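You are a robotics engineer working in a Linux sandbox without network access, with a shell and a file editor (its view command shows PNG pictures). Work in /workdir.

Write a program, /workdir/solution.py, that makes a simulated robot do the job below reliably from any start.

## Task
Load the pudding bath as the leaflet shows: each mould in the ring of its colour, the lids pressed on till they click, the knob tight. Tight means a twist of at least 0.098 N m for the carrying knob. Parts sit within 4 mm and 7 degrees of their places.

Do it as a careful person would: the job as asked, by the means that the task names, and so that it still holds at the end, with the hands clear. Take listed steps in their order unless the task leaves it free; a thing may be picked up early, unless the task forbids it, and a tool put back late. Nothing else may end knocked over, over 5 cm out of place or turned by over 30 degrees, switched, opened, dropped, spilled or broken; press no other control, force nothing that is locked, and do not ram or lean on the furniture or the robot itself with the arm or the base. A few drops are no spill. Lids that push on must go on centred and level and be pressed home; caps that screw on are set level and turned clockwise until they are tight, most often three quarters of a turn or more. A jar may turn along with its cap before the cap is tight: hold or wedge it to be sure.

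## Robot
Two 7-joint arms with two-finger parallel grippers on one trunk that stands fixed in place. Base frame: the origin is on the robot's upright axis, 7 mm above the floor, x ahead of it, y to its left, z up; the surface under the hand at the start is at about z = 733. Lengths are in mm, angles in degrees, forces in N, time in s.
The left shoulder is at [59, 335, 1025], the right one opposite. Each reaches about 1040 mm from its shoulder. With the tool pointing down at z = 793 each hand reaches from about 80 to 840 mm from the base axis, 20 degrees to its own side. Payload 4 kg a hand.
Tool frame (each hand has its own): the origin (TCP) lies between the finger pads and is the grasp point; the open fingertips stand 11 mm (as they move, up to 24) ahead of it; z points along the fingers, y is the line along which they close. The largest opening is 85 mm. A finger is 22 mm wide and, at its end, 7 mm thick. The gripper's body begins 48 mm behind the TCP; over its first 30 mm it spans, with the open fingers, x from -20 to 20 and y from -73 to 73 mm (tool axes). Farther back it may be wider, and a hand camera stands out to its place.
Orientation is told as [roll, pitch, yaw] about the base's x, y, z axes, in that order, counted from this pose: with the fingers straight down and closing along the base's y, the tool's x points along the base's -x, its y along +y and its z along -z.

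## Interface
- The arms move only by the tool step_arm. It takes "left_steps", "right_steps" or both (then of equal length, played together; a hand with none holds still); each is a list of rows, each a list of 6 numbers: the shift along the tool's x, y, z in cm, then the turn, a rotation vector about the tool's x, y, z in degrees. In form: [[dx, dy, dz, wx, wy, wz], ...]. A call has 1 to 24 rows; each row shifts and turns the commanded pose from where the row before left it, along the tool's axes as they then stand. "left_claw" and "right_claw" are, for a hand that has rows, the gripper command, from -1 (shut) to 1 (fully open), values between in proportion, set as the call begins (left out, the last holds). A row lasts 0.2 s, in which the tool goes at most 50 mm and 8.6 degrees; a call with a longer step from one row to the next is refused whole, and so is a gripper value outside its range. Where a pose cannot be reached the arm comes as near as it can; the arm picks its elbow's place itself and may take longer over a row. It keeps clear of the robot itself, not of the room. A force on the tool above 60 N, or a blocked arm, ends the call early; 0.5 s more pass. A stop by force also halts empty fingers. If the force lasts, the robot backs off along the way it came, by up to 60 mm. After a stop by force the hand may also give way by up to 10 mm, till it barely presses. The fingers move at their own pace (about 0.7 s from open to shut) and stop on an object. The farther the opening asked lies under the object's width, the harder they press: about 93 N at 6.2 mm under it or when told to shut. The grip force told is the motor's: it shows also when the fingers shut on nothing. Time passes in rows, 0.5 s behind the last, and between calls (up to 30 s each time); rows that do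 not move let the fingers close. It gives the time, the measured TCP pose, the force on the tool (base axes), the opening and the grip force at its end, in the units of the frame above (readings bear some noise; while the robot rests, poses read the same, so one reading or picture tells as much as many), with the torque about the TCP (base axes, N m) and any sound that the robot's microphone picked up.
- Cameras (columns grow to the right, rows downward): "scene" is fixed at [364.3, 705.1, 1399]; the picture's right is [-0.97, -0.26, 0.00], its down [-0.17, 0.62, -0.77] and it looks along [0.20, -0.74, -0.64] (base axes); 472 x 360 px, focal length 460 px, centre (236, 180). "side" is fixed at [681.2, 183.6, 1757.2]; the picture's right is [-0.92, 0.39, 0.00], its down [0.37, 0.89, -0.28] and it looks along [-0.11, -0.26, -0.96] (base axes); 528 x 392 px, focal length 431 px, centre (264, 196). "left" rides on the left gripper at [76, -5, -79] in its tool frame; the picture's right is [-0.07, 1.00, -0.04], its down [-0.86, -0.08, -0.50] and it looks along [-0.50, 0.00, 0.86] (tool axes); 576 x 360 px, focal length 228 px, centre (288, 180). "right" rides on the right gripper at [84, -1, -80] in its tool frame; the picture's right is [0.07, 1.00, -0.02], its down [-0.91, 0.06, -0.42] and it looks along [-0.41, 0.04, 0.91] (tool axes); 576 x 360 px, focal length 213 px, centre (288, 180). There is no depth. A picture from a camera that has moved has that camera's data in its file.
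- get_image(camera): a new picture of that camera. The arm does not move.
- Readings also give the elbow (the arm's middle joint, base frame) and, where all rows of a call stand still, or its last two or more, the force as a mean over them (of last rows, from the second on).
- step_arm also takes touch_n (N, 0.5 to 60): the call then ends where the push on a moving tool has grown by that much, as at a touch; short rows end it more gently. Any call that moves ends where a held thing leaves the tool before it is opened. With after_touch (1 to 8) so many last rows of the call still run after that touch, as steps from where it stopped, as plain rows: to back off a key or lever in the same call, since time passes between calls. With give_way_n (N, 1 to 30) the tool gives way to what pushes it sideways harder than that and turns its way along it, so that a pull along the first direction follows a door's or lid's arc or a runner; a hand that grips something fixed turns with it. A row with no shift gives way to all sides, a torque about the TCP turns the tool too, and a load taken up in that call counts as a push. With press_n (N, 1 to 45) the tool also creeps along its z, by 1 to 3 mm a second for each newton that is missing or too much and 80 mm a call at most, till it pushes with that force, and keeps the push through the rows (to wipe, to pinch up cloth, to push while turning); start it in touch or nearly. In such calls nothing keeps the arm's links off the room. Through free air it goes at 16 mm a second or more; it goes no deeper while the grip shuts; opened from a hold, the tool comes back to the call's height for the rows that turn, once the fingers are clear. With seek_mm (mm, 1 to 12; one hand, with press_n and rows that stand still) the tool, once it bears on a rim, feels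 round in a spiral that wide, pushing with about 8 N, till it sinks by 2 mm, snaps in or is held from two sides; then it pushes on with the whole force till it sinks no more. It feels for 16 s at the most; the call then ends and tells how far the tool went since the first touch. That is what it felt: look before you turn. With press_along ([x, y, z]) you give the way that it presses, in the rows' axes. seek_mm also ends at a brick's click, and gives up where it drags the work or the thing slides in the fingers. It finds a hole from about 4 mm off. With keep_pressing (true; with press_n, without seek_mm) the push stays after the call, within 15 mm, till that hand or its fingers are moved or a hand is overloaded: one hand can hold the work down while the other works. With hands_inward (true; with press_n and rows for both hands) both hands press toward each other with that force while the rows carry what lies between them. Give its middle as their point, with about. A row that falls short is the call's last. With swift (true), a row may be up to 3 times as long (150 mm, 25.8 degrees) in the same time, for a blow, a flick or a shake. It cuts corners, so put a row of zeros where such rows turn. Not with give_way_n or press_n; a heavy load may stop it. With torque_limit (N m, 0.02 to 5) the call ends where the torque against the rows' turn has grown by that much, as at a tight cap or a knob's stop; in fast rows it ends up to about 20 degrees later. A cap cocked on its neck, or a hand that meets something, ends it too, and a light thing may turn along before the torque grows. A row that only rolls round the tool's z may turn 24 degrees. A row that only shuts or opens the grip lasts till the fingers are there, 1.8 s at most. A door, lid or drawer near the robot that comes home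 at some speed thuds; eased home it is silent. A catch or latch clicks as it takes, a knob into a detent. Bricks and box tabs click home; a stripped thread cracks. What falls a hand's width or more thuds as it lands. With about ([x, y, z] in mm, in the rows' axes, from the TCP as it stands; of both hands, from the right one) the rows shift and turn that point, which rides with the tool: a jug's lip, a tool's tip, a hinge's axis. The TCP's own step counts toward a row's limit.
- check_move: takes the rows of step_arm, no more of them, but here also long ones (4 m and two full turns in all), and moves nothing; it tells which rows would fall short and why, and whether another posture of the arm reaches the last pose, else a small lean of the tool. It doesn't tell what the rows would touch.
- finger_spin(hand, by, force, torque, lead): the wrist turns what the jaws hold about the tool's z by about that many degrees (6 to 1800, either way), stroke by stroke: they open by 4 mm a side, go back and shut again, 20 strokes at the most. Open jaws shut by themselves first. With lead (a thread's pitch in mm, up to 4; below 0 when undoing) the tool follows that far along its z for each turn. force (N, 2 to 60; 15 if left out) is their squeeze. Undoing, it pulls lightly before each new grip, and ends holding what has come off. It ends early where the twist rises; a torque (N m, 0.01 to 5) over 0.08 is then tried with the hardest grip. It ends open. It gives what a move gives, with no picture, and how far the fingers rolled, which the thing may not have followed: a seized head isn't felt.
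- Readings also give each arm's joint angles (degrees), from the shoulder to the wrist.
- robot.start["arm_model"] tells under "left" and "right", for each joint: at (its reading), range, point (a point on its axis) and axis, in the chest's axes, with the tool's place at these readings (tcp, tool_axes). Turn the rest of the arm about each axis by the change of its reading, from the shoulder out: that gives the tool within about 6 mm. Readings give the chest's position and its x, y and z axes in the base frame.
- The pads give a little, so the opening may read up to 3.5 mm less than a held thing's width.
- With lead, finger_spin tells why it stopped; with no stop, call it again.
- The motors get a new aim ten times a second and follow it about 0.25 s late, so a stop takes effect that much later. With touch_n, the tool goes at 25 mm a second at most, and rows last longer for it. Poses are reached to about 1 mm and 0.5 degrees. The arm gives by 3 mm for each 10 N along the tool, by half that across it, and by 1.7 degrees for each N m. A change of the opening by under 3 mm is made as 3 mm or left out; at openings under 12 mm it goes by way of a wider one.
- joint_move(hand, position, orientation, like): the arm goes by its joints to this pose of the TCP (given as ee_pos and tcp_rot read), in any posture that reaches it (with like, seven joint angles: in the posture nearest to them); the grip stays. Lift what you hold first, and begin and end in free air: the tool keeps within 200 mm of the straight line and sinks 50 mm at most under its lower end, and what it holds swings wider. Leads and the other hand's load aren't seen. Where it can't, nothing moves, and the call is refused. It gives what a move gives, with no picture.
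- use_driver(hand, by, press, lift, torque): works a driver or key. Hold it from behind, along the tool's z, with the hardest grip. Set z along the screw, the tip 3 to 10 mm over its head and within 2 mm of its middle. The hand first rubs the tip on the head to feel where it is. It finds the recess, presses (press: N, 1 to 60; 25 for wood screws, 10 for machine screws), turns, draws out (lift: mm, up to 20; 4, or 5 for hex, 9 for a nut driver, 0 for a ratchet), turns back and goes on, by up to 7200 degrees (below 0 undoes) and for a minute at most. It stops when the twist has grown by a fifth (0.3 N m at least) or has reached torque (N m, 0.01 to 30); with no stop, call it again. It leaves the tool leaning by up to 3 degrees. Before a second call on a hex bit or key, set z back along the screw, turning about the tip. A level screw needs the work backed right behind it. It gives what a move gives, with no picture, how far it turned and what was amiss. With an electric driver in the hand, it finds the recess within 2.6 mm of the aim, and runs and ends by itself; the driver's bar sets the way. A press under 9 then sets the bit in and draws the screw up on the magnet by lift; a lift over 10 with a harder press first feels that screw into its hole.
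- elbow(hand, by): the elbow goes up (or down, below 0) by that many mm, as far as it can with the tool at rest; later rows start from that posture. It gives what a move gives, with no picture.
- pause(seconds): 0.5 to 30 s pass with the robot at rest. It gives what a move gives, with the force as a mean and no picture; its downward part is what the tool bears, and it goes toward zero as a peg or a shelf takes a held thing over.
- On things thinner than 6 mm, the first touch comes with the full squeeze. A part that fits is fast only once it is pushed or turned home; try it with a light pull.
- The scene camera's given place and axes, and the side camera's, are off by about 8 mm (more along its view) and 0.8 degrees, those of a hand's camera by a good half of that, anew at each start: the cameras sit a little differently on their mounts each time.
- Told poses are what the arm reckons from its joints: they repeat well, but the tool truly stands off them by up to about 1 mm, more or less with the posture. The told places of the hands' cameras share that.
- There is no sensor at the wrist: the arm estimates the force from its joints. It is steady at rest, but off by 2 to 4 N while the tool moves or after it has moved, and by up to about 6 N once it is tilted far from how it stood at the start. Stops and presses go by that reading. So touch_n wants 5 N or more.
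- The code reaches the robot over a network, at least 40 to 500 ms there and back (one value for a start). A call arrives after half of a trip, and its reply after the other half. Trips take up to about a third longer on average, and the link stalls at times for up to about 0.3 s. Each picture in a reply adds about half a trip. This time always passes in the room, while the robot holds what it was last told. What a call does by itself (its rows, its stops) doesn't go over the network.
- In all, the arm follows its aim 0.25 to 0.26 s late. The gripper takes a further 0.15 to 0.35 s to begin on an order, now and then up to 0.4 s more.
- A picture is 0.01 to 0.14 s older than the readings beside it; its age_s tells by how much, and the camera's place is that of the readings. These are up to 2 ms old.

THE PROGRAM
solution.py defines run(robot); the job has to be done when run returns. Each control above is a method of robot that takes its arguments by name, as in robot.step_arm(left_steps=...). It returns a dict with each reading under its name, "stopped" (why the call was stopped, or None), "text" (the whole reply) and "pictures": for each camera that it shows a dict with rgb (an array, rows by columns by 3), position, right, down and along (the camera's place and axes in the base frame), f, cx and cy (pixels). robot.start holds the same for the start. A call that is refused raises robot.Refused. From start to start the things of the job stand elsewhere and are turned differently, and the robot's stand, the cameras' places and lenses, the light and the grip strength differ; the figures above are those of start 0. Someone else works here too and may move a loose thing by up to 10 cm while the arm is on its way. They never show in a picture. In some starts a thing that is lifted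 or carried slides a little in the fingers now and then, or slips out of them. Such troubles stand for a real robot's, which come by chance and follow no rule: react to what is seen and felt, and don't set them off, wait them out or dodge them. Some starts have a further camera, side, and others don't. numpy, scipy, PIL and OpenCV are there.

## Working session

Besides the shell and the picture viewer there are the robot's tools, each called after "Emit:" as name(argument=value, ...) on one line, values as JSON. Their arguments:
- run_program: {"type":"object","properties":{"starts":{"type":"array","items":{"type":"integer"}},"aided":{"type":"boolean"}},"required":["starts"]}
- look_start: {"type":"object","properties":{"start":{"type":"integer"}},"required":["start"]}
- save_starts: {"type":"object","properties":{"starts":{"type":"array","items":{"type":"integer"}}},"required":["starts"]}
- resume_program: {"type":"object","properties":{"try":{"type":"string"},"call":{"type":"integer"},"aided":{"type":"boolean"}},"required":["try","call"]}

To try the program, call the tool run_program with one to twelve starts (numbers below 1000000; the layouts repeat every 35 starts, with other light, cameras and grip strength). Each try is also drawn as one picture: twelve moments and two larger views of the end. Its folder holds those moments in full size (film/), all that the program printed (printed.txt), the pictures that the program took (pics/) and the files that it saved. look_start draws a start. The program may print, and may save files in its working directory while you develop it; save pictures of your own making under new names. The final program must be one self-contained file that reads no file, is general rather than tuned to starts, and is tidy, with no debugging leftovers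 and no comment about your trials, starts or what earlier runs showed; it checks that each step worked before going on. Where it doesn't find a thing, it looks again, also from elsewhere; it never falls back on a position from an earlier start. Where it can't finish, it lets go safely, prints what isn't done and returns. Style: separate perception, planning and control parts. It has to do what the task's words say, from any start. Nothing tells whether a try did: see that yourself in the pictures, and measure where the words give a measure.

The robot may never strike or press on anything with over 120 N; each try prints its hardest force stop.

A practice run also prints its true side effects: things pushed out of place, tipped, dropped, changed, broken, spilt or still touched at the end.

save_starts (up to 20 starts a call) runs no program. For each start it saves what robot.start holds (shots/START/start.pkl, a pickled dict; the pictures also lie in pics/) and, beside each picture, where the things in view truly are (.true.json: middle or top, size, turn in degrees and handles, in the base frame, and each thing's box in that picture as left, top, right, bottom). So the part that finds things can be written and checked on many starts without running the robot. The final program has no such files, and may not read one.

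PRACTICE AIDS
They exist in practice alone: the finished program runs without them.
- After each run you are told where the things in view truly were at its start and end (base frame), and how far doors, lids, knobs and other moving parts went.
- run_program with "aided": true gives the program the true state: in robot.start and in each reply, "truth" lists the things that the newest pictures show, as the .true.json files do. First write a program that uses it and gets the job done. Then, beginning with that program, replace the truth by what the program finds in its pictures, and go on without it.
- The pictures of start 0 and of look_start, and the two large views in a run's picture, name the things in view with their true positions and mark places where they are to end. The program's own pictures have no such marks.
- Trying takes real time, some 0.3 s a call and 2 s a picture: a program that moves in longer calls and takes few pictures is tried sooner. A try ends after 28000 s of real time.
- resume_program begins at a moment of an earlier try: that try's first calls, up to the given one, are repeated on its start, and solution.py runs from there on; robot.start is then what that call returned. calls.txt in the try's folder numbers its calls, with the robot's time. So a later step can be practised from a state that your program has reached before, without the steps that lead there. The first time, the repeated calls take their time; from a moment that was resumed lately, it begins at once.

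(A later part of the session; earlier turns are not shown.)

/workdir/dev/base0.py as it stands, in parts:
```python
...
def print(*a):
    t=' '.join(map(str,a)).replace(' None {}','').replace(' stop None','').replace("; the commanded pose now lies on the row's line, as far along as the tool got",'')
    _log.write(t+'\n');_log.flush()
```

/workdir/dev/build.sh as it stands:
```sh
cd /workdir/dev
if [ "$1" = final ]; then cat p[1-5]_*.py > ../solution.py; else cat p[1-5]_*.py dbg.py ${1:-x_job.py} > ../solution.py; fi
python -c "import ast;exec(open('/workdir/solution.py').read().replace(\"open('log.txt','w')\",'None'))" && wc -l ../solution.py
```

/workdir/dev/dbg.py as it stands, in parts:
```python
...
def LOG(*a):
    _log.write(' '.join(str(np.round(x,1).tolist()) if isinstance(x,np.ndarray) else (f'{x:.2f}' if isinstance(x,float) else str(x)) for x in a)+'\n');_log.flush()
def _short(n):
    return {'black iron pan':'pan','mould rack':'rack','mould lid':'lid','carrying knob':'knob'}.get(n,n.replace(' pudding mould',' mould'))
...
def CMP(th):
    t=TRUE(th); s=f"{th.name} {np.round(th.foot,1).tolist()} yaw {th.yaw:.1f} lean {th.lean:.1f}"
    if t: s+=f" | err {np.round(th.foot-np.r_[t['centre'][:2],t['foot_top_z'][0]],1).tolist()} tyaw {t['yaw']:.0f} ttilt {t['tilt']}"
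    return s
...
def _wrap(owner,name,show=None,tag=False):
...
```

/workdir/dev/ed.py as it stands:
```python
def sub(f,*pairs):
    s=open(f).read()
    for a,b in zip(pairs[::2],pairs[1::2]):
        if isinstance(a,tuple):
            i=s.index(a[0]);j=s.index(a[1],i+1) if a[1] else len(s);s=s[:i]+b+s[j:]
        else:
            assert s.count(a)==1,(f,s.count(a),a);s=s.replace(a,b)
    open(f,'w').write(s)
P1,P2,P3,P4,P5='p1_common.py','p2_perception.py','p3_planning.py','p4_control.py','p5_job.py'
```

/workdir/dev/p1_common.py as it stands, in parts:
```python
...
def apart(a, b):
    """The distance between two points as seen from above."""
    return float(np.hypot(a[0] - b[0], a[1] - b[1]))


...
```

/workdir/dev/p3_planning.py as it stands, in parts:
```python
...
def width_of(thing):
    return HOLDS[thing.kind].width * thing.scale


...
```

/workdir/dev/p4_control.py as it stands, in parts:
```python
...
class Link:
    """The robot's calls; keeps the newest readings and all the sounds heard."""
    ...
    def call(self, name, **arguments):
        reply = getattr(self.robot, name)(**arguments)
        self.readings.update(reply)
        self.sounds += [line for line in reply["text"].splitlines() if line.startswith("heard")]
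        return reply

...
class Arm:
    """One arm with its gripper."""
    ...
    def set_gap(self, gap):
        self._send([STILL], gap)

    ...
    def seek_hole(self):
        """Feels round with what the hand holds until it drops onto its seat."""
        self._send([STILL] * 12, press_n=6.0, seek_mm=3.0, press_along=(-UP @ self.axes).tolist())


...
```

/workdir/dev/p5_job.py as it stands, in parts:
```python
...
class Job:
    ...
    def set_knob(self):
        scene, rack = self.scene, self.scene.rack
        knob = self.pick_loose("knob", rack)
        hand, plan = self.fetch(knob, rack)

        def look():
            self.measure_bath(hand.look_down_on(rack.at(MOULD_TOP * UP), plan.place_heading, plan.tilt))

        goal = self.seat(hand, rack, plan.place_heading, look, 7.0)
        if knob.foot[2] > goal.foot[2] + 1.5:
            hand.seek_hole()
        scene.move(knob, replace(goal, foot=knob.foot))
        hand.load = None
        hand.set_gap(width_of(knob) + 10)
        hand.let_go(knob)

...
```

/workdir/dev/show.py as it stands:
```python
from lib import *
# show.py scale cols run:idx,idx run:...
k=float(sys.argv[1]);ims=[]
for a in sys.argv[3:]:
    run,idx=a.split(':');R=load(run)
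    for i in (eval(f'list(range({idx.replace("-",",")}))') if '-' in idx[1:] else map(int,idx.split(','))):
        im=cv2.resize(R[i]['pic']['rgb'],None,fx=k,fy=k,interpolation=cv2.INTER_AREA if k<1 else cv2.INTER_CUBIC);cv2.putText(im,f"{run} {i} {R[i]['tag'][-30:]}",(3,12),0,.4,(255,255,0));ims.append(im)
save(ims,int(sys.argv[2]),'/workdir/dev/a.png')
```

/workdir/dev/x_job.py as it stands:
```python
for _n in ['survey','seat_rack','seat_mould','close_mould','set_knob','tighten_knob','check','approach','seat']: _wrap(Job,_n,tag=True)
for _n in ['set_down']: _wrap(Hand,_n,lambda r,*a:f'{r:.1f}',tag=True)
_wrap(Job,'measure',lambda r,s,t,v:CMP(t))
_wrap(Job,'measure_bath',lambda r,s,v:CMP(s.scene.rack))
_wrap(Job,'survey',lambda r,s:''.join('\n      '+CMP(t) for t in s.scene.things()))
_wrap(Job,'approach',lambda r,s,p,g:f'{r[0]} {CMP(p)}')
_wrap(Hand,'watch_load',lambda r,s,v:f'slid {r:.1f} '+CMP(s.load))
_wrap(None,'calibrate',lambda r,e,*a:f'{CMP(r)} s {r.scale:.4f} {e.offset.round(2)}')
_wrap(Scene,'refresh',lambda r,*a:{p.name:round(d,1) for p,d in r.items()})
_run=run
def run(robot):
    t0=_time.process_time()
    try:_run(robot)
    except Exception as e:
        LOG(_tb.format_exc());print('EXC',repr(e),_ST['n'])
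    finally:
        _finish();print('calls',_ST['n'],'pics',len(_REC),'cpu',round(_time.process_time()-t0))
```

```bash
cd /workdir/dev; grep -v " pic " ../runs/013_start0/log.txt | sed -n '18,135p' | cut -c1-200; python show.py 0.7 3 013_start0:16,17,18,19,20,21,22,32,35
```

```text
   #29 t49 r x8 [624.7, 67.8, 956.1] h22.9 t28.1 F [-0.3, -1.0, -1.4] Mz 0.06 gap 14.40 0.10  
   #31 t52 r x11 [734.6, -76.8, 896.4] h87.8 t13.9 F [0.8, 0.0, -0.7] Mz 0.17 gap 14.40 0.10  
   #33 t54 r x11 [703.5, -68.7, 898.5] h153.1 t0.0 F [-0.6, -0.4, -0.8] Mz 0.18 gap 14.40 0.10  
  = calibrate rack [750.7, -39.1, 732.4] yaw 95.4 lean 0.0 | err [-1.3, 0.9, -0.6] tyaw 95 ttilt 0 s 0.9297 [-0.15 -0.34  1.78  0.5   0.1  -0.25]
   #35 t62 r x21 [593.1, -3.4, 903.4] h10.2 t25.8 F [-0.7, 0.8, -1.2] Mz 0.17 gap 14.40 0.10  
  = measure pan [626.3, 9.9, 732.4] yaw -78.8 lean 0.0 | err [-1.7, -0.1, -0.6] tyaw -79 ttilt 0
  = survey 
      pan [626.3, 9.9, 732.4] yaw -78.8 lean 0.0 | err [-1.7, -0.1, -0.6] tyaw -79 ttilt 0
      rack [750.7, -39.1, 732.4] yaw 95.4 lean 0.0 | err [-1.3, 0.9, -0.6] tyaw 95 ttilt 0
      lid [656.2, 244.6, 732.4] yaw 0.0 lean 0.0 | err [-0.8, -3.4, -0.6] tyaw 160 ttilt 0
      lid [538.2, -89.5, 732.4] yaw 0.0 lean 0.0 | err [-1.8, -3.5, -0.6] tyaw 82 ttilt 0
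      lid [525.5, 285.5, 732.4] yaw 0.0 lean 0.0 | err [-1.5, -3.5, -0.6] tyaw -3 ttilt 0
      lid [509.9, -169.9, 732.4] yaw 0.0 lean 0.0 | err [-1.1, -1.9, -0.6] tyaw 150 ttilt 0
      red mould [580.1, -270.3, 732.4] yaw 0.0 lean 0.0 | err [-0.9, -2.3, -0.6] tyaw -68 ttilt 0
      knob [804.1, -259.6, 732.4] yaw 0.0 lean 0.0 | err [-1.9, -0.6, -0.6] tyaw -172 ttilt 0
      blue mould [508.0, 131.5, 732.4] yaw 0.0 lean 0.0 | err [-1.0, -3.5, -0.6] tyaw -50 ttilt 0
      yellow mould [431.6, -22.0, 732.4] yaw 0.0 lean 0.0 | err [-1.4, -2.0, -0.6] tyaw -83 ttilt 0
      green mould [397.4, 88.4, 732.4] yaw 0.0 lean 0.0 | err [-1.6, -3.6, -0.6] tyaw 169 ttilt 0
>> seat_rack
>> seat_rack/approach:rack
   #37 t66 r x9 [749.1, -41.2, 858.5] h63.3 t15.3 F [-1.7, -1.1, -0.3] Mz 0.03 gap 37.50 0.10  
  = measure rack [751.2, -39.0, 732.4] yaw 95.5 lean 0.0 | err [-0.8, 1.0, -0.6] tyaw 95 ttilt 0
  = approach Transfer(hand='right', tilt=15.0, pick_heading=np.float64(63.16175822513133), place_heading=np.float64(69.00938831866401), cost=np.float64(6.49307550352534)) rack [751.2, -39.0, 732.4] ya
   #39 t72 r x23 [749.6, -40.3, 798.6] h63.2 t15.3 F [-1.2, -1.0, 2.0] Mz 0.28 gap 37.50 0.10 {'touch_n': 6.0} 
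   #40 t73 r x2 [750.0, -41.3, 798.7] h63.2 t14.6 F [-1.8, -1.2, 0.9] Mz 0.21 gap 37.50 0.00  
   #41 t74 r x1 [749.9, -41.3, 798.6] h63.2 t14.6 F [-2.0, -1.0, 0.8] Mz 0.19 gap 14.70 63.30  
>> seat_rack/seat:pan
>> seat_rack/seat:pan/set_down:rack
   #42 t77 r x10 [625.6, 8.3, 849.7] h68.7 t14.6 F [0.4, 1.2, -2.5] Mz 0.06 gap 14.70 62.80  
  = watch_load slid 0.0 rack [626.7, 10.7, 783.5] yaw 100.9 lean 0.1 | err [-1.3, 1.7, -0.5] tyaw 101 ttilt 0
   #44 t78 r x2 [625.6, 7.0, 841.7] h69.1 t14.6 F [-0.6, 1.5, -1.2] Mz 0.04 gap 14.70 63.00  
   #45 t79 r x2 [625.6, 7.0, 841.8] h69.1 t14.6 F [-0.4, 1.4, -1.1] Mz 0.06 gap 14.70 63.20  
   #46 t80 r x2 [624.3, 7.8, 841.6] h69.1 t15.0 F [0.2, 0.6, -2.0] Mz 0.17 gap 14.70 63.00  
   #47 t84 r x18 [626.4, 7.8, 804.4] h68.6 t14.6 F [-0.3, 1.1, 0.5] Mz 0.10 gap 14.70 62.80 {'touch_n': 6.0} ['stopped in row 17 (right hand): the force on the tool changed by as much as was asked; th
  = set_down 0.2
   #48 t85 r x1 [626.4, 7.7, 804.5] h68.6 t14.6 F [-0.2, 1.4, 0.3] Mz 0.12 gap 24.90 0.10  
   #49 t86 r x6 [626.7, 8.0, 866.4] h68.6 t14.6 F [-1.4, -0.9, -0.7] Mz 0.18 gap 24.90 0.30  
   #50 t90 r x14 [400.7, -401.1, 983.8] h0.1 t-0.1 F [0.4, 1.2, 0.3] Mz 0.23 gap 14.10 0.10  
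   #51 t94 l x15 [628.0, 0.2, 898.1] h100.1 t-0.1 F [0.8, 1.9, 0.2] Mz -0.09 gap 14.10 0.00  
   #53 t96 l x11 [603.7, -5.9, 896.7] h35.4 t13.7 F [1.0, 1.0, -2.0] Mz 0.05 gap 14.10 0.10  
   #55 t99 l x11 [637.8, 176.4, 954.9] h-30.2 t28.0 F [-1.5, 0.9, -2.0] Mz 0.03 gap 14.10 0.00  
   #57 t101 l x7 [597.0, 25.4, 854.7] h-29.6 t27.9 F [-0.3, 0.5, -2.3] Mz 0.04 gap 14.10 0.00  
   #59 t103 l x7 [488.5, -83.1, 955.0] h-29.8 t28.2 F [-1.1, 1.8, 1.5] Mz 0.04 gap 14.10 0.10  
   #61 t106 l x11 [629.0, 38.5, 896.4] h-94.7 t13.8 F [-0.9, 1.4, -0.4] Mz 0.09 gap 14.10 0.10  
   #63 t109 l x11 [635.4, 12.5, 897.9] h-160.0 t0.0 F [-2.6, 0.8, -0.9] Mz 0.03 gap 14.10 0.00  
  = calibrate rack [628.5, 9.5, 738.0] yaw 100.7 lean 0.0 | err [0.5, 0.5, -0.0] tyaw 101 ttilt 0 s 0.9297 [-5.02 -0.42  1.02 -0.   -0.09 -0.26]
   #65 t115 l x24 [590.4, 2.7, 902.4] h11.1 t26.0 F [1.6, -0.1, 1.3] Mz 0.02 gap 14.10 0.00  
  = measure pan [627.9, 9.7, 732.4] yaw 101.1 lean 0.0 | err [-0.1, -0.3, -0.6] tyaw -79 ttilt 0
  = measure rack [628.7, 9.5, 738.0] yaw 100.7 lean 0.0 | err [0.7, 0.5, -0.0] tyaw 101 ttilt 0
>> seat_mould:red
>> seat_mould:red/approach:red mould
   #67 t119 l x13 [398.3, 399.7, 982.9] h0.2 t-0.1 F [-1.3, 0.2, 0.2] Mz -0.05 gap 14.10 0.00  
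   #68 t121 r x10 [580.6, -269.9, 810.4] h17.0 t0.2 F [0.3, 0.5, 0.7] Mz 0.23 gap 63.60 0.00  
  = refresh {'lid': 2.6}
   #70 t124 r x6 [534.8, -284.8, 911.3] h16.9 t19.8 F [-0.5, 1.7, -2.4] Mz 0.02 gap 14.10 0.10  
  = refresh {'lid': 0.3, 'red mould': 54.4}
   #72 t126 r x6 [533.8, -241.3, 809.2] h11.1 t0.0 F [0.3, 0.1, -0.3] Mz 0.14 gap 63.90 0.10  
  = refresh {'lid': 0.1, 'red mould': 0.1}
  = approach Transfer(hand='right', tilt=0.0, pick_heading=np.float64(11.103574470478197), place_heading=np.float64(21.80027576481478), cost=np.float64(4.14984273410858)) red mould [533.8, -241.9, 732
   #74 t129 r x11 [534.0, -242.2, 785.7] h11.1 t0.0 F [0.1, -1.0, 0.6] Mz 0.18 gap 63.90 0.10 {'touch_n': 6.0} 
   #75 t130 r x1 [534.1, -242.1, 785.9] h11.1 t0.0 F [0.0, -1.0, 0.6] Mz 0.17 gap 48.00 26.30  
>> seat_mould:red/seat:rack
   #76 t133 r x10 [602.4, -117.7, 857.5] h22.0 t-0.1 F [-0.9, 0.8, 0.2] Mz 0.05 gap 48.00 26.30  
  = measure rack [626.8, 9.9, 738.0] yaw 100.8 lean 0.0 | err [-1.2, 0.9, -0.0] tyaw 101 ttilt 0
>> seat_mould:red/seat:rack/set_down:red mould
   #78 t135 r x5 [648.1, -98.1, 831.3] h21.5 t0.1 F [-1.7, -0.3, 0.4] Mz 0.01 gap 48.00 26.10  
  = watch_load slid 0.0 red mould [648.0, -98.2, 777.8] yaw 10.4 lean 0.1 | err [-1.0, 0.8, -0.2] tyaw -60 ttilt 0
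   #80 t136 r x2 [646.9, -98.6, 822.8] h22.0 t0.2 F [-1.1, 0.6, 0.9] Mz 0.14 gap 48.00 26.00  
   #81 t137 r x2 [648.1, -98.4, 822.2] h22.0 t0.2 F [-1.2, 0.4, 0.2] Mz 0.19 gap 48.00 26.30  
   #82 t140 r x13 [648.9, -98.2, 798.0] h21.5 t-0.3 F [-1.3, 0.1, 1.9] Mz 0.14 gap 48.00 26.10 {'touch_n': 6.0} ['stopped in row 12 (right hand): the force on the tool changed by as much as was asked;
  = set_down 0.0
   #83 t142 r x1 [648.2, -98.3, 798.1] h21.5 t-0.3 F [-0.3, 0.3, 1.3] Mz 0.16 gap 57.90 0.00  
   #84 t143 r x4 [647.8, -98.8, 829.0] h21.5 t-0.2 F [-0.3, 0.3, -0.9] Mz 0.07 gap 57.90 0.00  
  = measure red mould [647.9, -98.4, 744.5] yaw 96.8 lean 0.0 | err [-1.1, 0.6, -0.5] tyaw -60 ttilt 0
>> seat_mould:yellow
>> seat_mould:yellow/approach:yellow mould
   #86 t147 r x13 [400.9, -400.3, 983.3] h0.1 t-0.1 F [0.3, 0.0, -0.7] Mz 0.07 gap 13.50 0.00  
   #87 t150 l x14 [431.5, -21.7, 810.4] h-43.8 t-0.1 F [-0.5, -0.1, -0.1] Mz 0.09 gap 63.90 0.00  
  = refresh {'yellow mould': 2.6}
  = approach Transfer(hand='left', tilt=0.0, pick_heading=np.float64(-43.77124933159693), place_heading=np.float64(-32.763455370964216), cost=np.float64(4.356229795004385)) yellow mould [433.1, -19.9,
   #89 t151 l x2 [433.2, -19.8, 810.7] h-43.7 t-0.1 F [-0.5, 1.1, -0.8] Mz 0.04 gap 63.90 0.00  
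   #90 t154 l x11 [433.3, -19.8, 785.7] h-43.7 t-0.1 F [-0.3, 2.1, -1.0] Mz 0.05 gap 63.90 0.20 {'touch_n': 6.0} 
   #91 t156 l x1 [433.4, -20.2, 786.0] h-43.8 t0.2 F [-0.9, 0.0, -1.7] Mz 0.07 gap 48.30 27.00  
>> seat_mould:yellow/seat:rack
   #92 t159 l x13 [593.1, -9.2, 893.4] h-32.7 t0.1 F [0.4, -0.7, -1.9] Mz 0.05 gap 48.30 27.20  
  = measure rack [628.6, 9.7, 738.0] yaw 100.8 lean 0.0 | err [0.6, 0.7, -0.0] tyaw 101 ttilt 0
>> seat_mould:yellow/seat:rack/set_down:yellow mould
   #94 t161 l x7 [636.9, -36.5, 831.0] h-32.7 t0.2 F [0.0, -1.5, 0.1] Mz 0.11 gap 48.30 26.80  
  = watch_load slid 0.0 yellow mould [636.6, -36.2, 777.4] yaw 11.1 lean 0.3 | err [0.6, -0.2, 0.4] tyaw -72 ttilt 0
   #96 t162 l x2 [638.3, -36.4, 822.3] h-32.7 t0.2 F [-0.7, -0.2, -0.4] Mz 0.11 gap 48.30 27.80  
   #97 t163 l x2 [638.3, -36.4, 822.6] h-32.7 t0.2 F [-0.7, -0.1, -0.3] Mz 0.12 gap 48.30 27.60  
   #98 t164 l x2 [637.4, -36.4, 822.0] h-33.2 t-0.1 F [-0.9, 0.4, 0.0] Mz 0.06 gap 48.30 26.60  
   #99 t167 l x13 [636.9, -36.6, 798.4] h-32.7 t0.2 F [-1.5, 0.1, 2.2] Mz 0.00 gap 48.30 26.70 {'touch_n': 6.0} ['stopped in row 12 (left hand): the force on the tool changed by as much as was asked; 
  = set_down 0.3
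   #100 t168 l x1 [636.9, -36.6, 798.4] h-32.7 t0.2 F [-1.4, 0.0, 1.8] Mz 0.01 gap 58.50 0.50  
   #101 t169 l x4 [636.9, -36.8, 829.0] h-32.7 t0.2 F [-2.1, 2.5, 1.2] Mz -0.04 gap 58.50 0.30  
!! TROUBLE measure the yellow mould is not where it should be
Traceback (most recent call last):
  File "solution.py", line 1443, in run
    try:_run(robot)
        ~~~~^^^^^^^
  File "solution.py", line 1381, in run
    Job(robot).run()
    ~~~~~~~~~~~~~~^^
  File "solution.py", line 1370, in run
    self.seat_mould(colour)
    ~~~~~~~~~~~~~~~^^^^^^^^
  File "solution.py", line 1419, in g
    try: r=f(*a,**k)
           ~^^^^^^^^
  File "solution.py", line 1285, in seat_mould
    self.measure(mould, hand.look())
    ~~~~~~~~~~~~^^^^^^^^^^^^^^^^^^^^
  File "solution.py", line 1419, in g
    try: r=f(*a,**k)
           ~^^^^^^^^
  File "solution.py", line 1200, in measure
    raise Trouble(f"the {thing.name} is not where it should be")
```

View /workdir/dev/a.png

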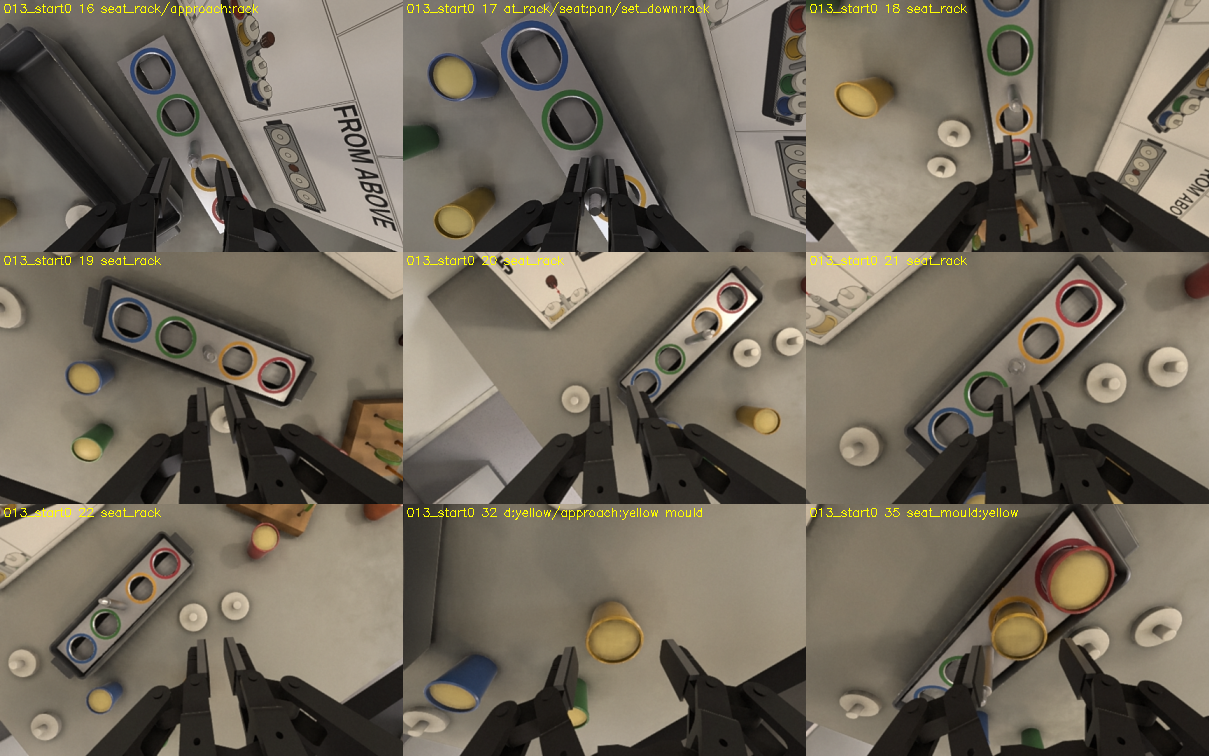

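```bash
cd /workdir/dev; python - <<'EOF'
from ed import *
sub('x_job.py',"_wrap(Job,'measure',lambda r,s,t,v:CMP(t))",
"""def _soft(n):
    f=getattr(Job,n)
    def g(*a):
        try: f(*a)
        except Trouble as e: LOG('!! SOFT',e)
    setattr(Job,n,g)
_soft('measure');_soft('measure_bath')
_wrap(Job,'measure',lambda r,s,t,v:CMP(t))""")
sub(P5,'''        hand.load = None
        hand.set_gap(width_of(knob) + 10)
''','')
EOF
sh build.sh
```

```text
1452 ../solution.py
```

Emit:
run_program(starts=[0,1,2,3], aided=true)

```text
start 0: the program ran to its end; ended at 166 s after 99 calls; force stops 0; side effects: none; picture: runs/014_start0/film.png
truly, at the start (base frame, mm): black iron pan middle [628.0, 10.0, 752.0], turned -79.0 degrees; mould rack middle [752.0, -40.0, 778.0], turned 95.0 degrees; red pudding mould middle [581.0, -268.0, 756.0], turned -68.0 degrees; yellow pudding mould middle [433.0, -20.0, 756.0], turned -83.0 degrees; green pudding mould middle [399.0, 92.0, 756.0], turned 169.0 degrees; blue pudding mould middle [509.0, 135.0, 756.0], turned -50.0 degrees; mould lid middle [527.0, 289.0, 745.0], turned -3.0 degrees; mould lid middle [657.0, 248.0, 745.0], turned 160.0 degrees; mould lid middle [540.0, -86.0, 745.0], turned 82.0 degrees; mould lid middle [511.0, -168.0, 745.0], turned 150.0 degrees; carrying knob middle [806.0, -259.0, 746.0], turned -172.0 degrees; lime pick middle [635.0, -331.0, 768.0], turned -57.0 degrees; lime pick middle [587.0, -363.0, 768.0], turned -57.0 degrees; lime pick middle [682.0, -300.0, 768.0], turned -57.0 degrees; tasting spoon middle [616.0, -407.0, 781.0], turned -57.0 degrees; tasting spoon middle [664.0, -376.0, 781.0], turned -57.0 degrees
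truly, at the end (base frame, mm): black iron pan middle [628.0, 10.0, 752.0], turned -79.0 degrees; mould rack middle [628.0, 8.0, 784.0], turned 101.0 degrees; red pudding mould middle [651.0, -100.0, 768.0], turned -63.0 degrees; yellow pudding mould middle [638.0, -38.0, 768.0], turned -72.0 degrees; green pudding mould middle [399.0, 92.0, 756.0], turned 169.0 degrees; blue pudding mould middle [509.0, 135.0, 756.0], turned -50.0 degrees; mould lid middle [527.0, 289.0, 745.0], turned -3.0 degrees; mould lid middle [657.0, 248.0, 745.0], turned 160.0 degrees; mould lid middle [540.0, -86.0, 745.0], turned 82.0 degrees; mould lid middle [511.0, -168.0, 745.0], turned 150.0 degrees; carrying knob middle [806.0, -259.0, 746.0], turned -172.0 degrees; leaflet middle [907.0, 18.0, 859.0], turned -86.0 degrees; lime pick middle [682.0, -300.0, 768.0], turned -57.0 degrees; lime pick middle [587.0, -363.0, 768.0], turned -57.0 degrees; orange pudding pot middle [514.0, -510.0, 757.0], turned -81.0 degrees; tasting spoon middle [616.0, -407.0, 781.0], turned -57.0 degrees
EXC Trouble('no green mould is to be seen') 99
calls 99 pics 34 cpu 11

start 1: the program ran to its end; ended at 313 s after 192 calls; force stops 0; side effects: wb lid is still touched; picture: runs/014_start1/film.png
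truly, at the start (base frame, mm): black iron pan middle [650.0, -139.0, 753.0], turned -88.0 degrees; mould rack middle [769.0, -223.0, 780.0], turned -97.0 degrees; red pudding mould middle [547.0, -157.0, 758.0], turned -1.0 degrees; yellow pudding mould middle [753.0, 66.0, 758.0], turned 178.0 degrees; green pudding mould middle [478.0, -224.0, 758.0], turned -93.0 degrees; blue pudding mould middle [480.0, -402.0, 758.0], turned 151.0 degrees; mould lid middle [455.0, 85.0, 747.0], turned -6.0 degrees; mould lid middle [535.0, -288.0, 747.0], turned 176.0 degrees; mould lid middle [645.0, -369.0, 747.0], turned -97.0 degrees; mould lid middle [840.0, -399.0, 747.0], turned 18.0 degrees; carrying knob middle [581.0, 99.0, 747.0], turned 101.0 degrees; lime pick middle [535.0, -468.0, 767.0], turned -98.0 degrees; lime pick middle [589.0, -476.0, 767.0], turned -98.0 degrees; tasting spoon middle [529.0, -518.0, 780.0], turned -99.0 degrees; lime pick middle [642.0, -484.0, 767.0], turned -98.0 degrees; tasting spoon middle [582.0, -526.0, 780.0], turned -99.0 degrees
truly, at the end (base frame, mm): black iron pan middle [650.0, -139.0, 753.0], turned -88.0 degrees; mould rack middle [651.0, -140.0, 786.0], turned -88.0 degrees; red pudding mould middle [647.0, -30.0, 770.0], turned 6.0 degrees; yellow pudding mould middle [650.0, -93.0, 770.0], turned -168.0 degrees; green pudding mould middle [654.0, -187.0, 770.0], turned -64.0 degrees; blue pudding mould middle [655.0, -250.0, 770.0], turned 118.0 degrees; mould lid middle [647.0, -30.0, 800.0], turned -6.0 degrees; mould lid middle [651.0, -93.0, 804.0], turned -148.0 degrees; mould lid middle [645.0, -369.0, 747.0], turned -97.0 degrees; mould lid middle [840.0, -399.0, 747.0], turned 18.0 degrees; carrying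 knob middle [581.0, 99.0, 747.0], turned 101.0 degrees; leaflet middle [922.0, -163.0, 858.0], turned -94.0 degrees; lime pick middle [589.0, -476.0, 767.0], turned -98.0 degrees; lime pick middle [642.0, -484.0, 767.0], turned -98.0 degrees; lime pick middle [535.0, -468.0, 767.0], turned -98.0 degrees; spoon caddy middle [586.0, -498.0, 744.0], turned -99.0 degrees
EXC Trouble('the lid does not go onto the yellow mould') 192
calls 192 pics 53 cpu 13

start 2: the program ran to its end; ended at 82 s after 44 calls; force stops 0; side effects: none; picture: runs/014_start2/film.png
truly, at the start (base frame, mm): black iron pan middle [594.0, 108.0, 766.0], turned -85.0 degrees; mould rack middle [752.0, 146.0, 792.0], turned -84.0 degrees; red pudding mould middle [503.0, 58.0, 770.0], turned 2.0 degrees; yellow pudding mould middle [507.0, -29.0, 770.0], turned 164.0 degrees; green pudding mould middle [371.0, 290.0, 770.0], turned -5.0 degrees; blue pudding mould middle [430.0, 195.0, 770.0], turned 115.0 degrees; mould lid middle [733.0, 375.0, 759.0], turned 93.0 degrees; mould lid middle [550.0, 362.0, 759.0], turned -67.0 degrees; mould lid middle [526.0, -186.0, 759.0], turned 106.0 degrees; mould lid middle [703.0, -110.0, 759.0], turned 53.0 degrees; carrying knob middle [859.0, -116.0, 760.0], turned -39.0 degrees; lime pick middle [648.0, -235.0, 782.0], turned -82.0 degrees; tasting spoon middle [656.0, -287.0, 795.0], turned -82.0 degrees; lime pick middle [704.0, -227.0, 782.0], turned -82.0 degrees; tasting spoon middle [713.0, -279.0, 795.0], turned -82.0 degrees; orange pudding pot middle [569.0, -379.0, 772.0], turned -27.0 degrees
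truly, at the end (base frame, mm): black iron pan middle [594.0, 108.0, 766.0], turned -85.0 degrees; mould rack middle [741.0, 138.0, 792.0], turned -83.0 degrees; red pudding mould middle [503.0, 58.0, 770.0], turned 2.0 degrees; yellow pudding mould middle [507.0, -29.0, 770.0], turned 164.0 degrees; green pudding mould middle [371.0, 290.0, 770.0], turned -5.0 degrees; blue pudding mould middle [430.0, 195.0, 770.0], turned 115.0 degrees; mould lid middle [733.0, 375.0, 759.0], turned 93.0 degrees; mould lid middle [550.0, 362.0, 759.0], turned -67.0 degrees; mould lid middle [526.0, -186.0, 759.0], turned 106.0 degrees; mould lid middle [703.0, -110.0, 759.0], turned 53.0 degrees; carrying knob middle [859.0, -116.0, 760.0], turned -39.0 degrees; leaflet middle [923.0, 161.0, 885.0], turned -84.0 degrees; orange pudding pot middle [569.0, -379.0, 772.0], turned -27.0 degrees; pink pudding pot middle [568.0, -545.0, 772.0], turned -29.0 degrees; tasting spoon middle [656.0, -287.0, 795.0], turned -82.0 degrees; lime pick middle [648.0, -235.0, 782.0], turned -82.0 degrees
EXC Trouble('the rack slipped out of the fingers') 44
calls 44 pics 17 cpu 8

start 3: the program ran to its end; ended at 291 s after 167 calls; force stops 0; side effects: none; picture: runs/014_start3/film.png
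truly, at the start (base frame, mm): black iron pan middle [698.0, 3.0, 771.0], turned -90.0 degrees; mould rack middle [838.0, -49.0, 801.0], turned -79.0 degrees; red pudding mould middle [533.0, -187.0, 776.0], turned -176.0 degrees; yellow pudding mould middle [545.0, 78.0, 776.0], turned -77.0 degrees; green pudding mould middle [496.0, -105.0, 776.0], turned -21.0 degrees; blue pudding mould middle [553.0, 160.0, 776.0], turned 118.0 degrees; mould lid middle [782.0, 275.0, 763.0], turned -169.0 degrees; mould lid middle [641.0, 231.0, 763.0], turned 90.0 degrees; mould lid middle [601.0, -86.0, 763.0], turned -50.0 degrees; mould lid middle [748.0, -258.0, 763.0], turned -31.0 degrees; carrying knob middle [662.0, -289.0, 764.0], turned -116.0 degrees; lime pick middle [647.0, -376.0, 783.0], turned -80.0 degrees; lime pick middle [699.0, -368.0, 783.0], turned -80.0 degrees; tasting spoon middle [655.0, -428.0, 796.0], turned -80.0 degrees; tasting spoon middle [709.0, -419.0, 796.0], turned -80.0 degrees; lime pick middle [754.0, -358.0, 783.0], turned -80.0 degrees
truly, at the end (base frame, mm): black iron pan middle [698.0, 3.0, 771.0], turned -90.0 degrees; mould rack middle [698.0, 2.0, 807.0], turned -90.0 degrees; red pudding mould middle [699.0, 126.0, 790.0], turned -147.0 degrees; yellow pudding mould middle [699.0, 55.0, 790.0], turned -73.0 degrees; green pudding mould middle [698.0, -50.0, 790.0], turned -3.0 degrees; blue pudding mould middle [699.0, -121.0, 790.0], turned 112.0 degrees; mould lid middle [782.0, 275.0, 763.0], turned -169.0 degrees; mould lid middle [699.0, 126.0, 823.0], turned 83.0 degrees; mould lid middle [601.0, -86.0, 763.0], turned -50.0 degrees; mould lid middle [748.0, -258.0, 763.0], turned -31.0 degrees; carrying knob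 middle [662.0, -289.0, 764.0], turned -116.0 degrees; lime pick middle [699.0, -368.0, 783.0], turned -80.0 degrees; tasting spoon middle [709.0, -419.0, 796.0], turned -80.0 degrees; orange pudding pot middle [665.0, -551.0, 776.0], turned -107.0 degrees; lime pick middle [754.0, -358.0, 783.0], turned -80.0 degrees; spoon caddy middle [704.0, -391.0, 759.0], turned -80.0 degrees
EXC Trouble('the lid is not where it was') 167
calls 167 pics 48 cpu 13
```

```bash
cd /workdir/dev; grep -E "^      |refresh|calib|!!" ../runs/014_start0/log.txt | cut -c1-170| head -22; echo; grep -B7 -m1 "TROUBLE" ../runs/014_start2/log.txt | cut -c1-260; echo;  sed -n '/>> close_mould:red$/,/TROUBLE/p' ../runs/014_start1/log.txt | grep -v " pic \|^>>" | cut -c1-150; echo; grep -E "refresh|calib|!!" ../runs/014_start3/log.txt | cut -c1-170
```

```text
  = calibrate rack [750.9, -38.9, 732.0] yaw 95.4 lean 0.0 | err [-1.1, 1.1, -1.0] tyaw 95 ttilt 0 s 0.9307 [-0.14 -0.53  1.91  0.48  0.1  -0.24]
      pan [626.3, 9.9, 732.0] yaw -78.8 lean 0.0 | err [-1.7, -0.1, -1.0] tyaw -79 ttilt 0
      rack [750.9, -38.9, 732.0] yaw 95.4 lean 0.0 | err [-1.1, 1.1, -1.0] tyaw 95 ttilt 0
      lid [656.3, 244.6, 732.0] yaw 0.0 lean 0.0 | err [-0.7, -3.4, -1.0] tyaw 160 ttilt 0
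      lid [525.6, 285.7, 732.0] yaw 0.0 lean 0.0 | err [-1.4, -3.3, -1.0] tyaw -3 ttilt 0
      lid [538.3, -89.8, 732.0] yaw 0.0 lean 0.0 | err [-1.7, -3.8, -1.0] tyaw 82 ttilt 0
      lid [509.9, -170.2, 732.0] yaw 0.0 lean 0.0 | err [-1.1, -2.2, -1.0] tyaw 150 ttilt 0
      knob [804.4, -259.6, 732.0] yaw 0.0 lean 0.0 | err [-1.6, -0.6, -1.0] tyaw -172 ttilt 0
      red mould [580.2, -270.5, 732.0] yaw 0.0 lean 0.0 | err [-0.8, -2.5, -1.0] tyaw -68 ttilt 0
      blue mould [508.1, 131.5, 732.0] yaw 0.0 lean 0.0 | err [-0.9, -3.5, -1.0] tyaw -50 ttilt 0
      yellow mould [431.4, -21.9, 732.0] yaw 0.0 lean 0.0 | err [-1.6, -1.9, -1.0] tyaw -83 ttilt 0
  = calibrate rack [628.5, 8.7, 738.6] yaw 101.4 lean 0.0 | err [0.5, 0.7, 0.6] tyaw 101 ttilt 0 s 0.9307 [-4.79  0.3   0.29  0.1  -0.12 -0.29]
  = refresh {'lid': 2.8, 'red mould': 3.2}
  = refresh {'yellow mould': 2.4}
!! TROUBLE seat_mould no green mould is to be seen
        ~~~~^^^^^^^
           ~^^^^^^^^

   #40 t72 l x2 [752.4, 147.3, 874.2] h-55.6 t9.9 F [-0.9, 0.0, 0.6] Mz 0.07 gap 36.40 0.10  
   #41 t78 l x23 [752.2, 147.3, 812.3] h-55.0 t9.9 F [-0.3, -0.9, 2.3] Mz 0.32 gap 36.40 0.00 {'touch_n': 6.0} 
   #42 t79 l x2 [751.6, 147.8, 812.5] h-55.0 t9.9 F [-0.5, -1.3, 1.4] Mz 0.24 gap 36.40 0.00  
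   #43 t80 l x1 [751.5, 147.8, 812.6] h-55.0 t9.9 F [-1.0, -1.1, 2.1] Mz 0.27 gap 14.80 24.20  
>> seat_rack/seat:pan
>> seat_rack/seat:pan/set_down:rack
   #44 t82 l x11 [710.3, 137.7, 861.8] h-55.5 t10.0 F [1.0, -1.1, -0.3] Mz -0.02 gap 6.40 0.20  ['stopped in row 5 (left hand): the held thing left the tool; the commanded pose is now the measured one']
!! TROUBLE set_down the rack slipped out of the fingers

   #134 t227 r x11 [400.0, -401.3, 982.7] h-0.0 t0.1 F [0.3, 1.4, -0.7] Mz 0.07 gap 14.00 0.00  
   #135 t230 l x12 [454.6, 88.8, 817.1] h-32.0 t-0.0 F [-0.2, 2.9, 1.3] Mz 0.03 gap 32.40 0.20  
  = refresh {'knob': 2.3, 'lid': 3.5}
  = approach Transfer(hand='left', tilt=0.0, pick_heading=np.float64(-31.916491998980057), place_heading=np.float64(-31.85090455757879), cost=np.float
   #137 t231 l x2 [454.6, 85.6, 817.2] h-32.0 t-0.0 F [-0.4, 5.1, 1.5] Mz 0.06 gap 32.40 0.10  
   #138 t236 l x19 [456.6, 84.5, 767.7] h-32.0 t-0.0 F [-0.4, 1.0, 3.8] Mz 0.05 gap 32.40 0.10 {'touch_n': 6.0} 
   #139 t237 l x2 [455.1, 84.9, 767.9] h-32.0 t-0.0 F [-0.1, 0.7, 2.8] Mz 0.02 gap 32.40 0.00  
   #140 t238 l x1 [455.2, 85.0, 768.0] h-32.0 t0.2 F [-0.3, 0.4, 3.5] Mz 0.03 gap 15.20 45.70  
   #141 t241 l x12 [604.0, -2.8, 886.8] h-31.5 t0.0 F [1.8, 4.1, 2.4] Mz -0.01 gap 15.20 45.30  
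  = measure red mould [646.7, -29.1, 745.9] yaw -87.7 lean 0.0 | err [-0.3, -0.1, -1.1] tyaw 6 ttilt 0
   #143 t243 l x5 [646.3, -29.3, 840.4] h-32.0 t-0.1 F [0.2, 2.2, 3.5] Mz -0.09 gap 15.20 45.70  
  = watch_load slid 0.0 lid [646.2, -29.2, 806.2] yaw 0.0 lean 0.6 | err [0.2, 0.8, -0.8] tyaw -6 ttilt 1
   #145 t245 l x2 [646.9, -29.0, 833.0] h-32.0 t0.4 F [-1.4, -0.3, 1.6] Mz -0.17 gap 15.20 45.40  
   #146 t247 l x9 [646.6, -29.0, 822.5] h-32.0 t0.3 F [-0.1, 0.4, 3.3] Mz -0.01 gap 15.20 46.20 {'touch_n': 6.0} ['stopped in row 6 (left hand): the f
  = set_down 1.9
   #147 t248 l x1 [646.6, -29.0, 822.4] h-32.0 t0.3 F [-0.2, 0.5, 2.7] Mz 0.00 gap 25.00 0.10  
   #148 t249 l x4 [646.8, -28.9, 849.1] h-32.0 t0.3 F [1.2, 2.6, 0.6] Mz -0.13 gap 25.00 0.20  
  = measure lid [646.1, -28.6, 786.5] yaw -88.5 lean 0.0 | err [-0.9, 1.4, -2.5] tyaw -6 ttilt 0
   #150 t254 l x15 [398.3, 399.1, 984.8] h0.2 t-0.1 F [1.7, -1.5, 2.4] Mz 0.03 gap 13.70 0.00  
   #151 t257 r x14 [646.4, -28.8, 845.0] h27.6 t-0.1 F [0.4, 1.1, -0.7] Mz 0.03 gap 0.00 55.90  
   #152 t258 r x2 [646.1, -28.5, 843.5] h27.5 t0.3 F [-0.2, 0.5, -0.8] Mz 0.04 gap 0.00 56.00  
   #153 t259 r x2 [646.6, -28.7, 842.6] h27.6 t-0.0 F [-0.4, 0.6, -0.5] Mz 0.05 gap 0.00 56.10  
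   #154 t260 r x2 [645.5, -28.4, 842.3] h27.5 t-0.4 F [-0.2, 1.0, -0.7] Mz 0.08 gap 0.00 55.90  
   #155 t262 r x8 [646.3, -28.1, 837.3] h27.6 t0.2 F [0.0, 0.1, 0.0] Mz 0.00 gap 0.00 56.60 {'touch_n': 6.0} ['stopped in row 6 (right hand): the forc
   #156 t263 r x3 [646.4, -28.1, 837.2] h27.6 t0.1 F [-0.9, 0.7, 3.4] Mz 0.05 gap 0.00 61.60  
   #157 t265 r x3 [646.3, -28.0, 837.1] h27.6 t0.4 F [-0.5, 0.7, 6.6] Mz 0.05 gap 0.00 62.10  
   #158 t266 r x3 [646.4, -27.9, 837.0] h27.6 t0.5 F [-1.6, 0.0, 10.5] Mz 0.05 gap 0.00 61.70  
   #159 t267 r x3 [646.7, -27.5, 836.9] h27.6 t0.5 F [-3.4, -0.8, 14.2] Mz 0.06 gap 0.00 62.00  
   #160 t268 r x3 [646.0, -27.7, 835.8] h27.6 t0.6 F [-4.0, -1.5, 18.3] Mz 0.10 gap 0.00 62.20  ['heard: snap']
   #161 t270 r x3 [646.1, -27.6, 835.8] h27.6 t0.7 F [-3.6, -1.1, 19.7] Mz 0.09 gap 0.00 62.10  
   #162 t271 r x3 [645.6, -28.9, 836.8] h27.6 t0.1 F [-0.8, 1.5, -0.5] Mz 0.03 gap 0.00 55.90  
   #163 t272 r x4 [646.5, -28.0, 855.0] h27.6 t0.1 F [0.5, 0.6, -2.2] Mz 0.01 gap 0.00 56.00  
   #164 t275 r x10 [533.5, -288.5, 818.1] h5.5 t0.0 F [0.8, 1.4, -0.1] Mz 0.07 gap 32.80 0.00  
  = refresh {'lid': 0.3}
  = approach Transfer(hand='right', tilt=0.0, pick_heading=np.float64(5.600297878083244), place_heading=np.float64(42.270394555120646), cost=np.float6
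   #166 t277 r x2 [535.0, -288.0, 817.8] h5.5 t-0.2 F [0.4, 0.2, -0.3] Mz 0.03 gap 32.80 0.10  
   #167 t281 r x19 [535.3, -288.0, 770.1] h5.5 t0.0 F [-0.9, 0.2, -0.3] Mz -0.03 gap 32.80 0.00 {'touch_n': 6.0} 
   #168 t283 r x1 [535.4, -288.0, 770.3] h5.6 t0.0 F [-1.0, 0.2, -0.1] Mz -0.02 gap 15.20 54.60  
   #169 t286 r x14 [610.6, -126.2, 887.7] h42.3 t0.0 F [0.4, 0.4, -0.7] Mz 0.05 gap 15.20 55.20  
  = measure yellow mould [650.9, -93.0, 746.9] yaw -87.7 lean 0.0 | err [0.9, 1.0, -0.1] tyaw -168 ttilt 0
   #171 t288 r x6 [651.7, -92.8, 842.7] h42.7 t-0.3 F [0.3, 0.7, -0.4] Mz 0.11 gap 15.20 55.00  
  = watch_load slid 0.0 lid [651.3, -93.4, 807.1] yaw 37.1 lean 0.6 | err [0.3, -0.4, 0.1] tyaw -147 ttilt 1
   #173 t290 r x2 [651.4, -93.3, 835.6] h42.2 t0.2 F [-0.5, 1.5, -0.9] Mz 0.04 gap 15.20 54.70  
   #174 t291 r x2 [651.3, -91.8, 834.2] h42.2 t0.1 F [0.3, 1.2, -0.9] Mz 0.07 gap 15.20 54.60  
   #175 t292 r x2 [651.2, -93.0, 835.6] h42.2 t0.2 F [-0.3, 0.6, 0.2] Mz -0.03 gap 15.20 55.50  
   #176 t294 r x10 [651.3, -92.5, 827.5] h42.2 t-0.3 F [0.4, 1.2, -0.7] Mz 0.09 gap 15.20 55.40 {'touch_n': 6.0} ['stopped in row 7 (right hand): the 
  = set_down 4.6
   #177 t296 r x7 [613.7, -127.6, 888.6] h42.2 t-0.1 F [0.2, 2.5, -0.7] Mz 0.00 gap 15.20 55.20  
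  = measure yellow mould [651.8, -92.0, 746.9] yaw -83.7 lean 0.0 | err [1.8, 2.0, -0.1] tyaw -168 ttilt 0
   #179 t298 r x6 [652.0, -91.4, 842.8] h42.2 t0.1 F [1.1, 1.0, -0.5] Mz 0.13 gap 15.20 55.00  
  = watch_load slid 0.0 lid [651.6, -91.7, 807.2] yaw 36.6 lean 0.2 | err [-0.4, 0.3, 0.2] tyaw -148 ttilt 0
   #181 t300 r x2 [652.2, -91.3, 835.6] h42.2 t0.1 F [0.0, 1.3, -0.3] Mz 0.14 gap 15.20 55.10  
   #182 t301 r x2 [651.8, -92.4, 834.5] h42.2 t0.1 F [1.0, 0.9, -0.3] Mz 0.14 gap 15.20 55.10  
   #183 t302 r x2 [652.3, -91.8, 835.3] h42.5 t-0.1 F [1.5, -0.4, -0.5] Mz 0.02 gap 15.20 55.10  
   #184 t304 r x9 [651.9, -91.9, 827.7] h42.5 t-0.2 F [0.4, 0.5, -0.5] Mz 0.27 gap 15.20 56.00 {'touch_n': 6.0} ['stopped in row 6 (right hand): the f
  = set_down 4.8
   #185 t306 r x7 [615.2, -125.8, 889.2] h42.0 t0.1 F [0.5, 0.1, -0.8] Mz 0.03 gap 15.20 55.20  
  = measure yellow mould [651.9, -92.0, 746.9] yaw -87.7 lean 0.0 | err [1.9, 1.0, -0.1] tyaw -167 ttilt 0
   #187 t308 r x6 [651.9, -90.9, 842.1] h42.5 t0.1 F [0.2, 0.9, -0.9] Mz 0.04 gap 15.20 55.90  
  = watch_load slid 0.0 lid [651.6, -91.3, 806.5] yaw 36.9 lean 0.4 | err [-0.4, -0.3, 0.5] tyaw -148 ttilt 0
   #189 t309 r x2 [652.9, -91.5, 835.4] h42.0 t-0.0 F [0.0, 0.5, -1.4] Mz 0.13 gap 15.20 55.50  
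   #190 t310 r x2 [651.6, -91.5, 835.3] h42.5 t0.2 F [-1.0, 0.1, -2.0] Mz 0.01 gap 15.20 55.60  
   #191 t311 r x2 [652.8, -91.6, 834.9] h42.5 t-0.1 F [-0.6, 0.2, -1.1] Mz 0.03 gap 15.20 55.50  
   #192 t313 r x9 [651.4, -92.0, 827.9] h42.0 t-0.3 F [-0.7, 1.4, -0.2] Mz 0.13 gap 15.20 55.20 {'touch_n': 6.0} ['stopped in row 6 (right hand): the 
  = set_down 5.0
!! TROUBLE seat the lid does not go onto the yellow mould

  = calibrate rack [837.4, -48.9, 749.7] yaw -79.0 lean 0.0 | err [-0.6, 0.1, -0.3] tyaw -79 ttilt 0 s 1.0448 [-1.43 -3.16 -5.   -0.1   0.49  0.05]
  = calibrate rack [697.0, 2.2, 755.5] yaw -90.2 lean 0.0 | err [-1.0, 0.2, -0.5] tyaw -90 ttilt 0 s 1.0448 [-6.03  2.3  -6.    0.04  0.71  0.03]
  = refresh {'red mould': 0.6, 'lid': 3.1}
  = refresh {'yellow mould': 2.9}
!! SOFT the yellow mould is not where it should be
  = refresh {'lid': 1.1, 'green mould': 1.5}
  = refresh {'blue mould': 0.5, 'lid': 1.6}
  = refresh {'lid': 0.4}
  = refresh {}
  = refresh {}
!! TROUBLE approach the lid is not where it was
```

```bash
cd /workdir/dev; python show.py 0.7 3 014_start0:0,1,4 014_start3:46,47 014_start1:49
```

```text
(no output)
```

View /workdir/dev/a.png

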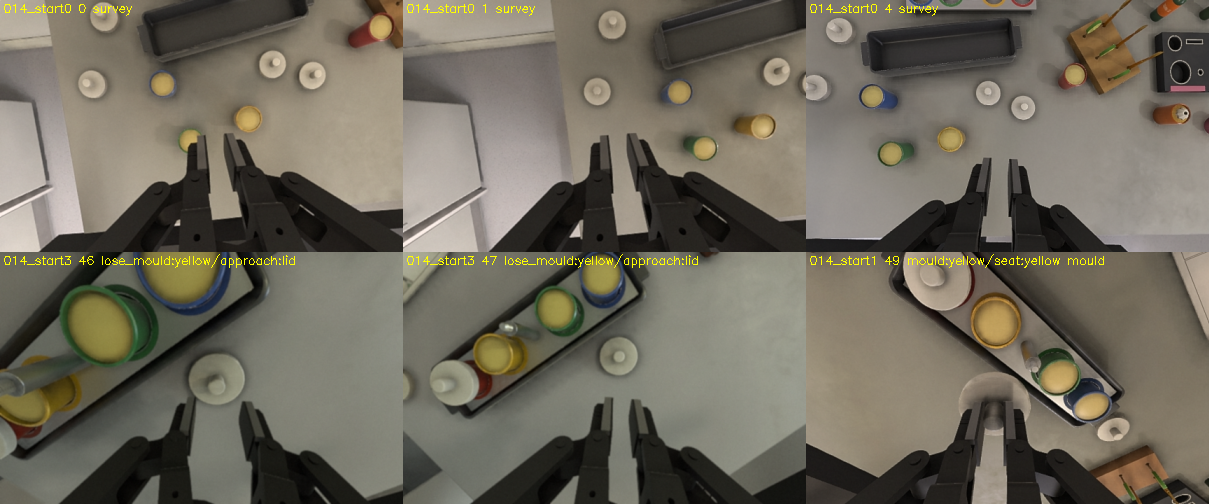

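```bash
cd /workdir/dev; cat > x_e.py <<'EOF'
def T(link,h,near):
    r=link.call('get_image',camera=h)
    print([(_short(t['name'])[:6],t['centre'],t['tilt']) for t in r['truth'] if apart(t['centre'],near)<20])
def run(robot):
    link=Link(robot);a=Arm(link,'right');T(link,'right',a.tcp)
    a.seek_hole();print(a.tcp,a.force,link.readings['t'],link.readings['stopped'],[l for l in link.readings['text'].split('\n') if not l.startswith(('left','right_','chest'))]);T(link,'right',a.tcp)
    a.set_gap(25);T(link,'right',a.tcp);print(a.tcp,a.force)
EOF
sh build.sh x_e.py
```

```text
1435 ../solution.py
```

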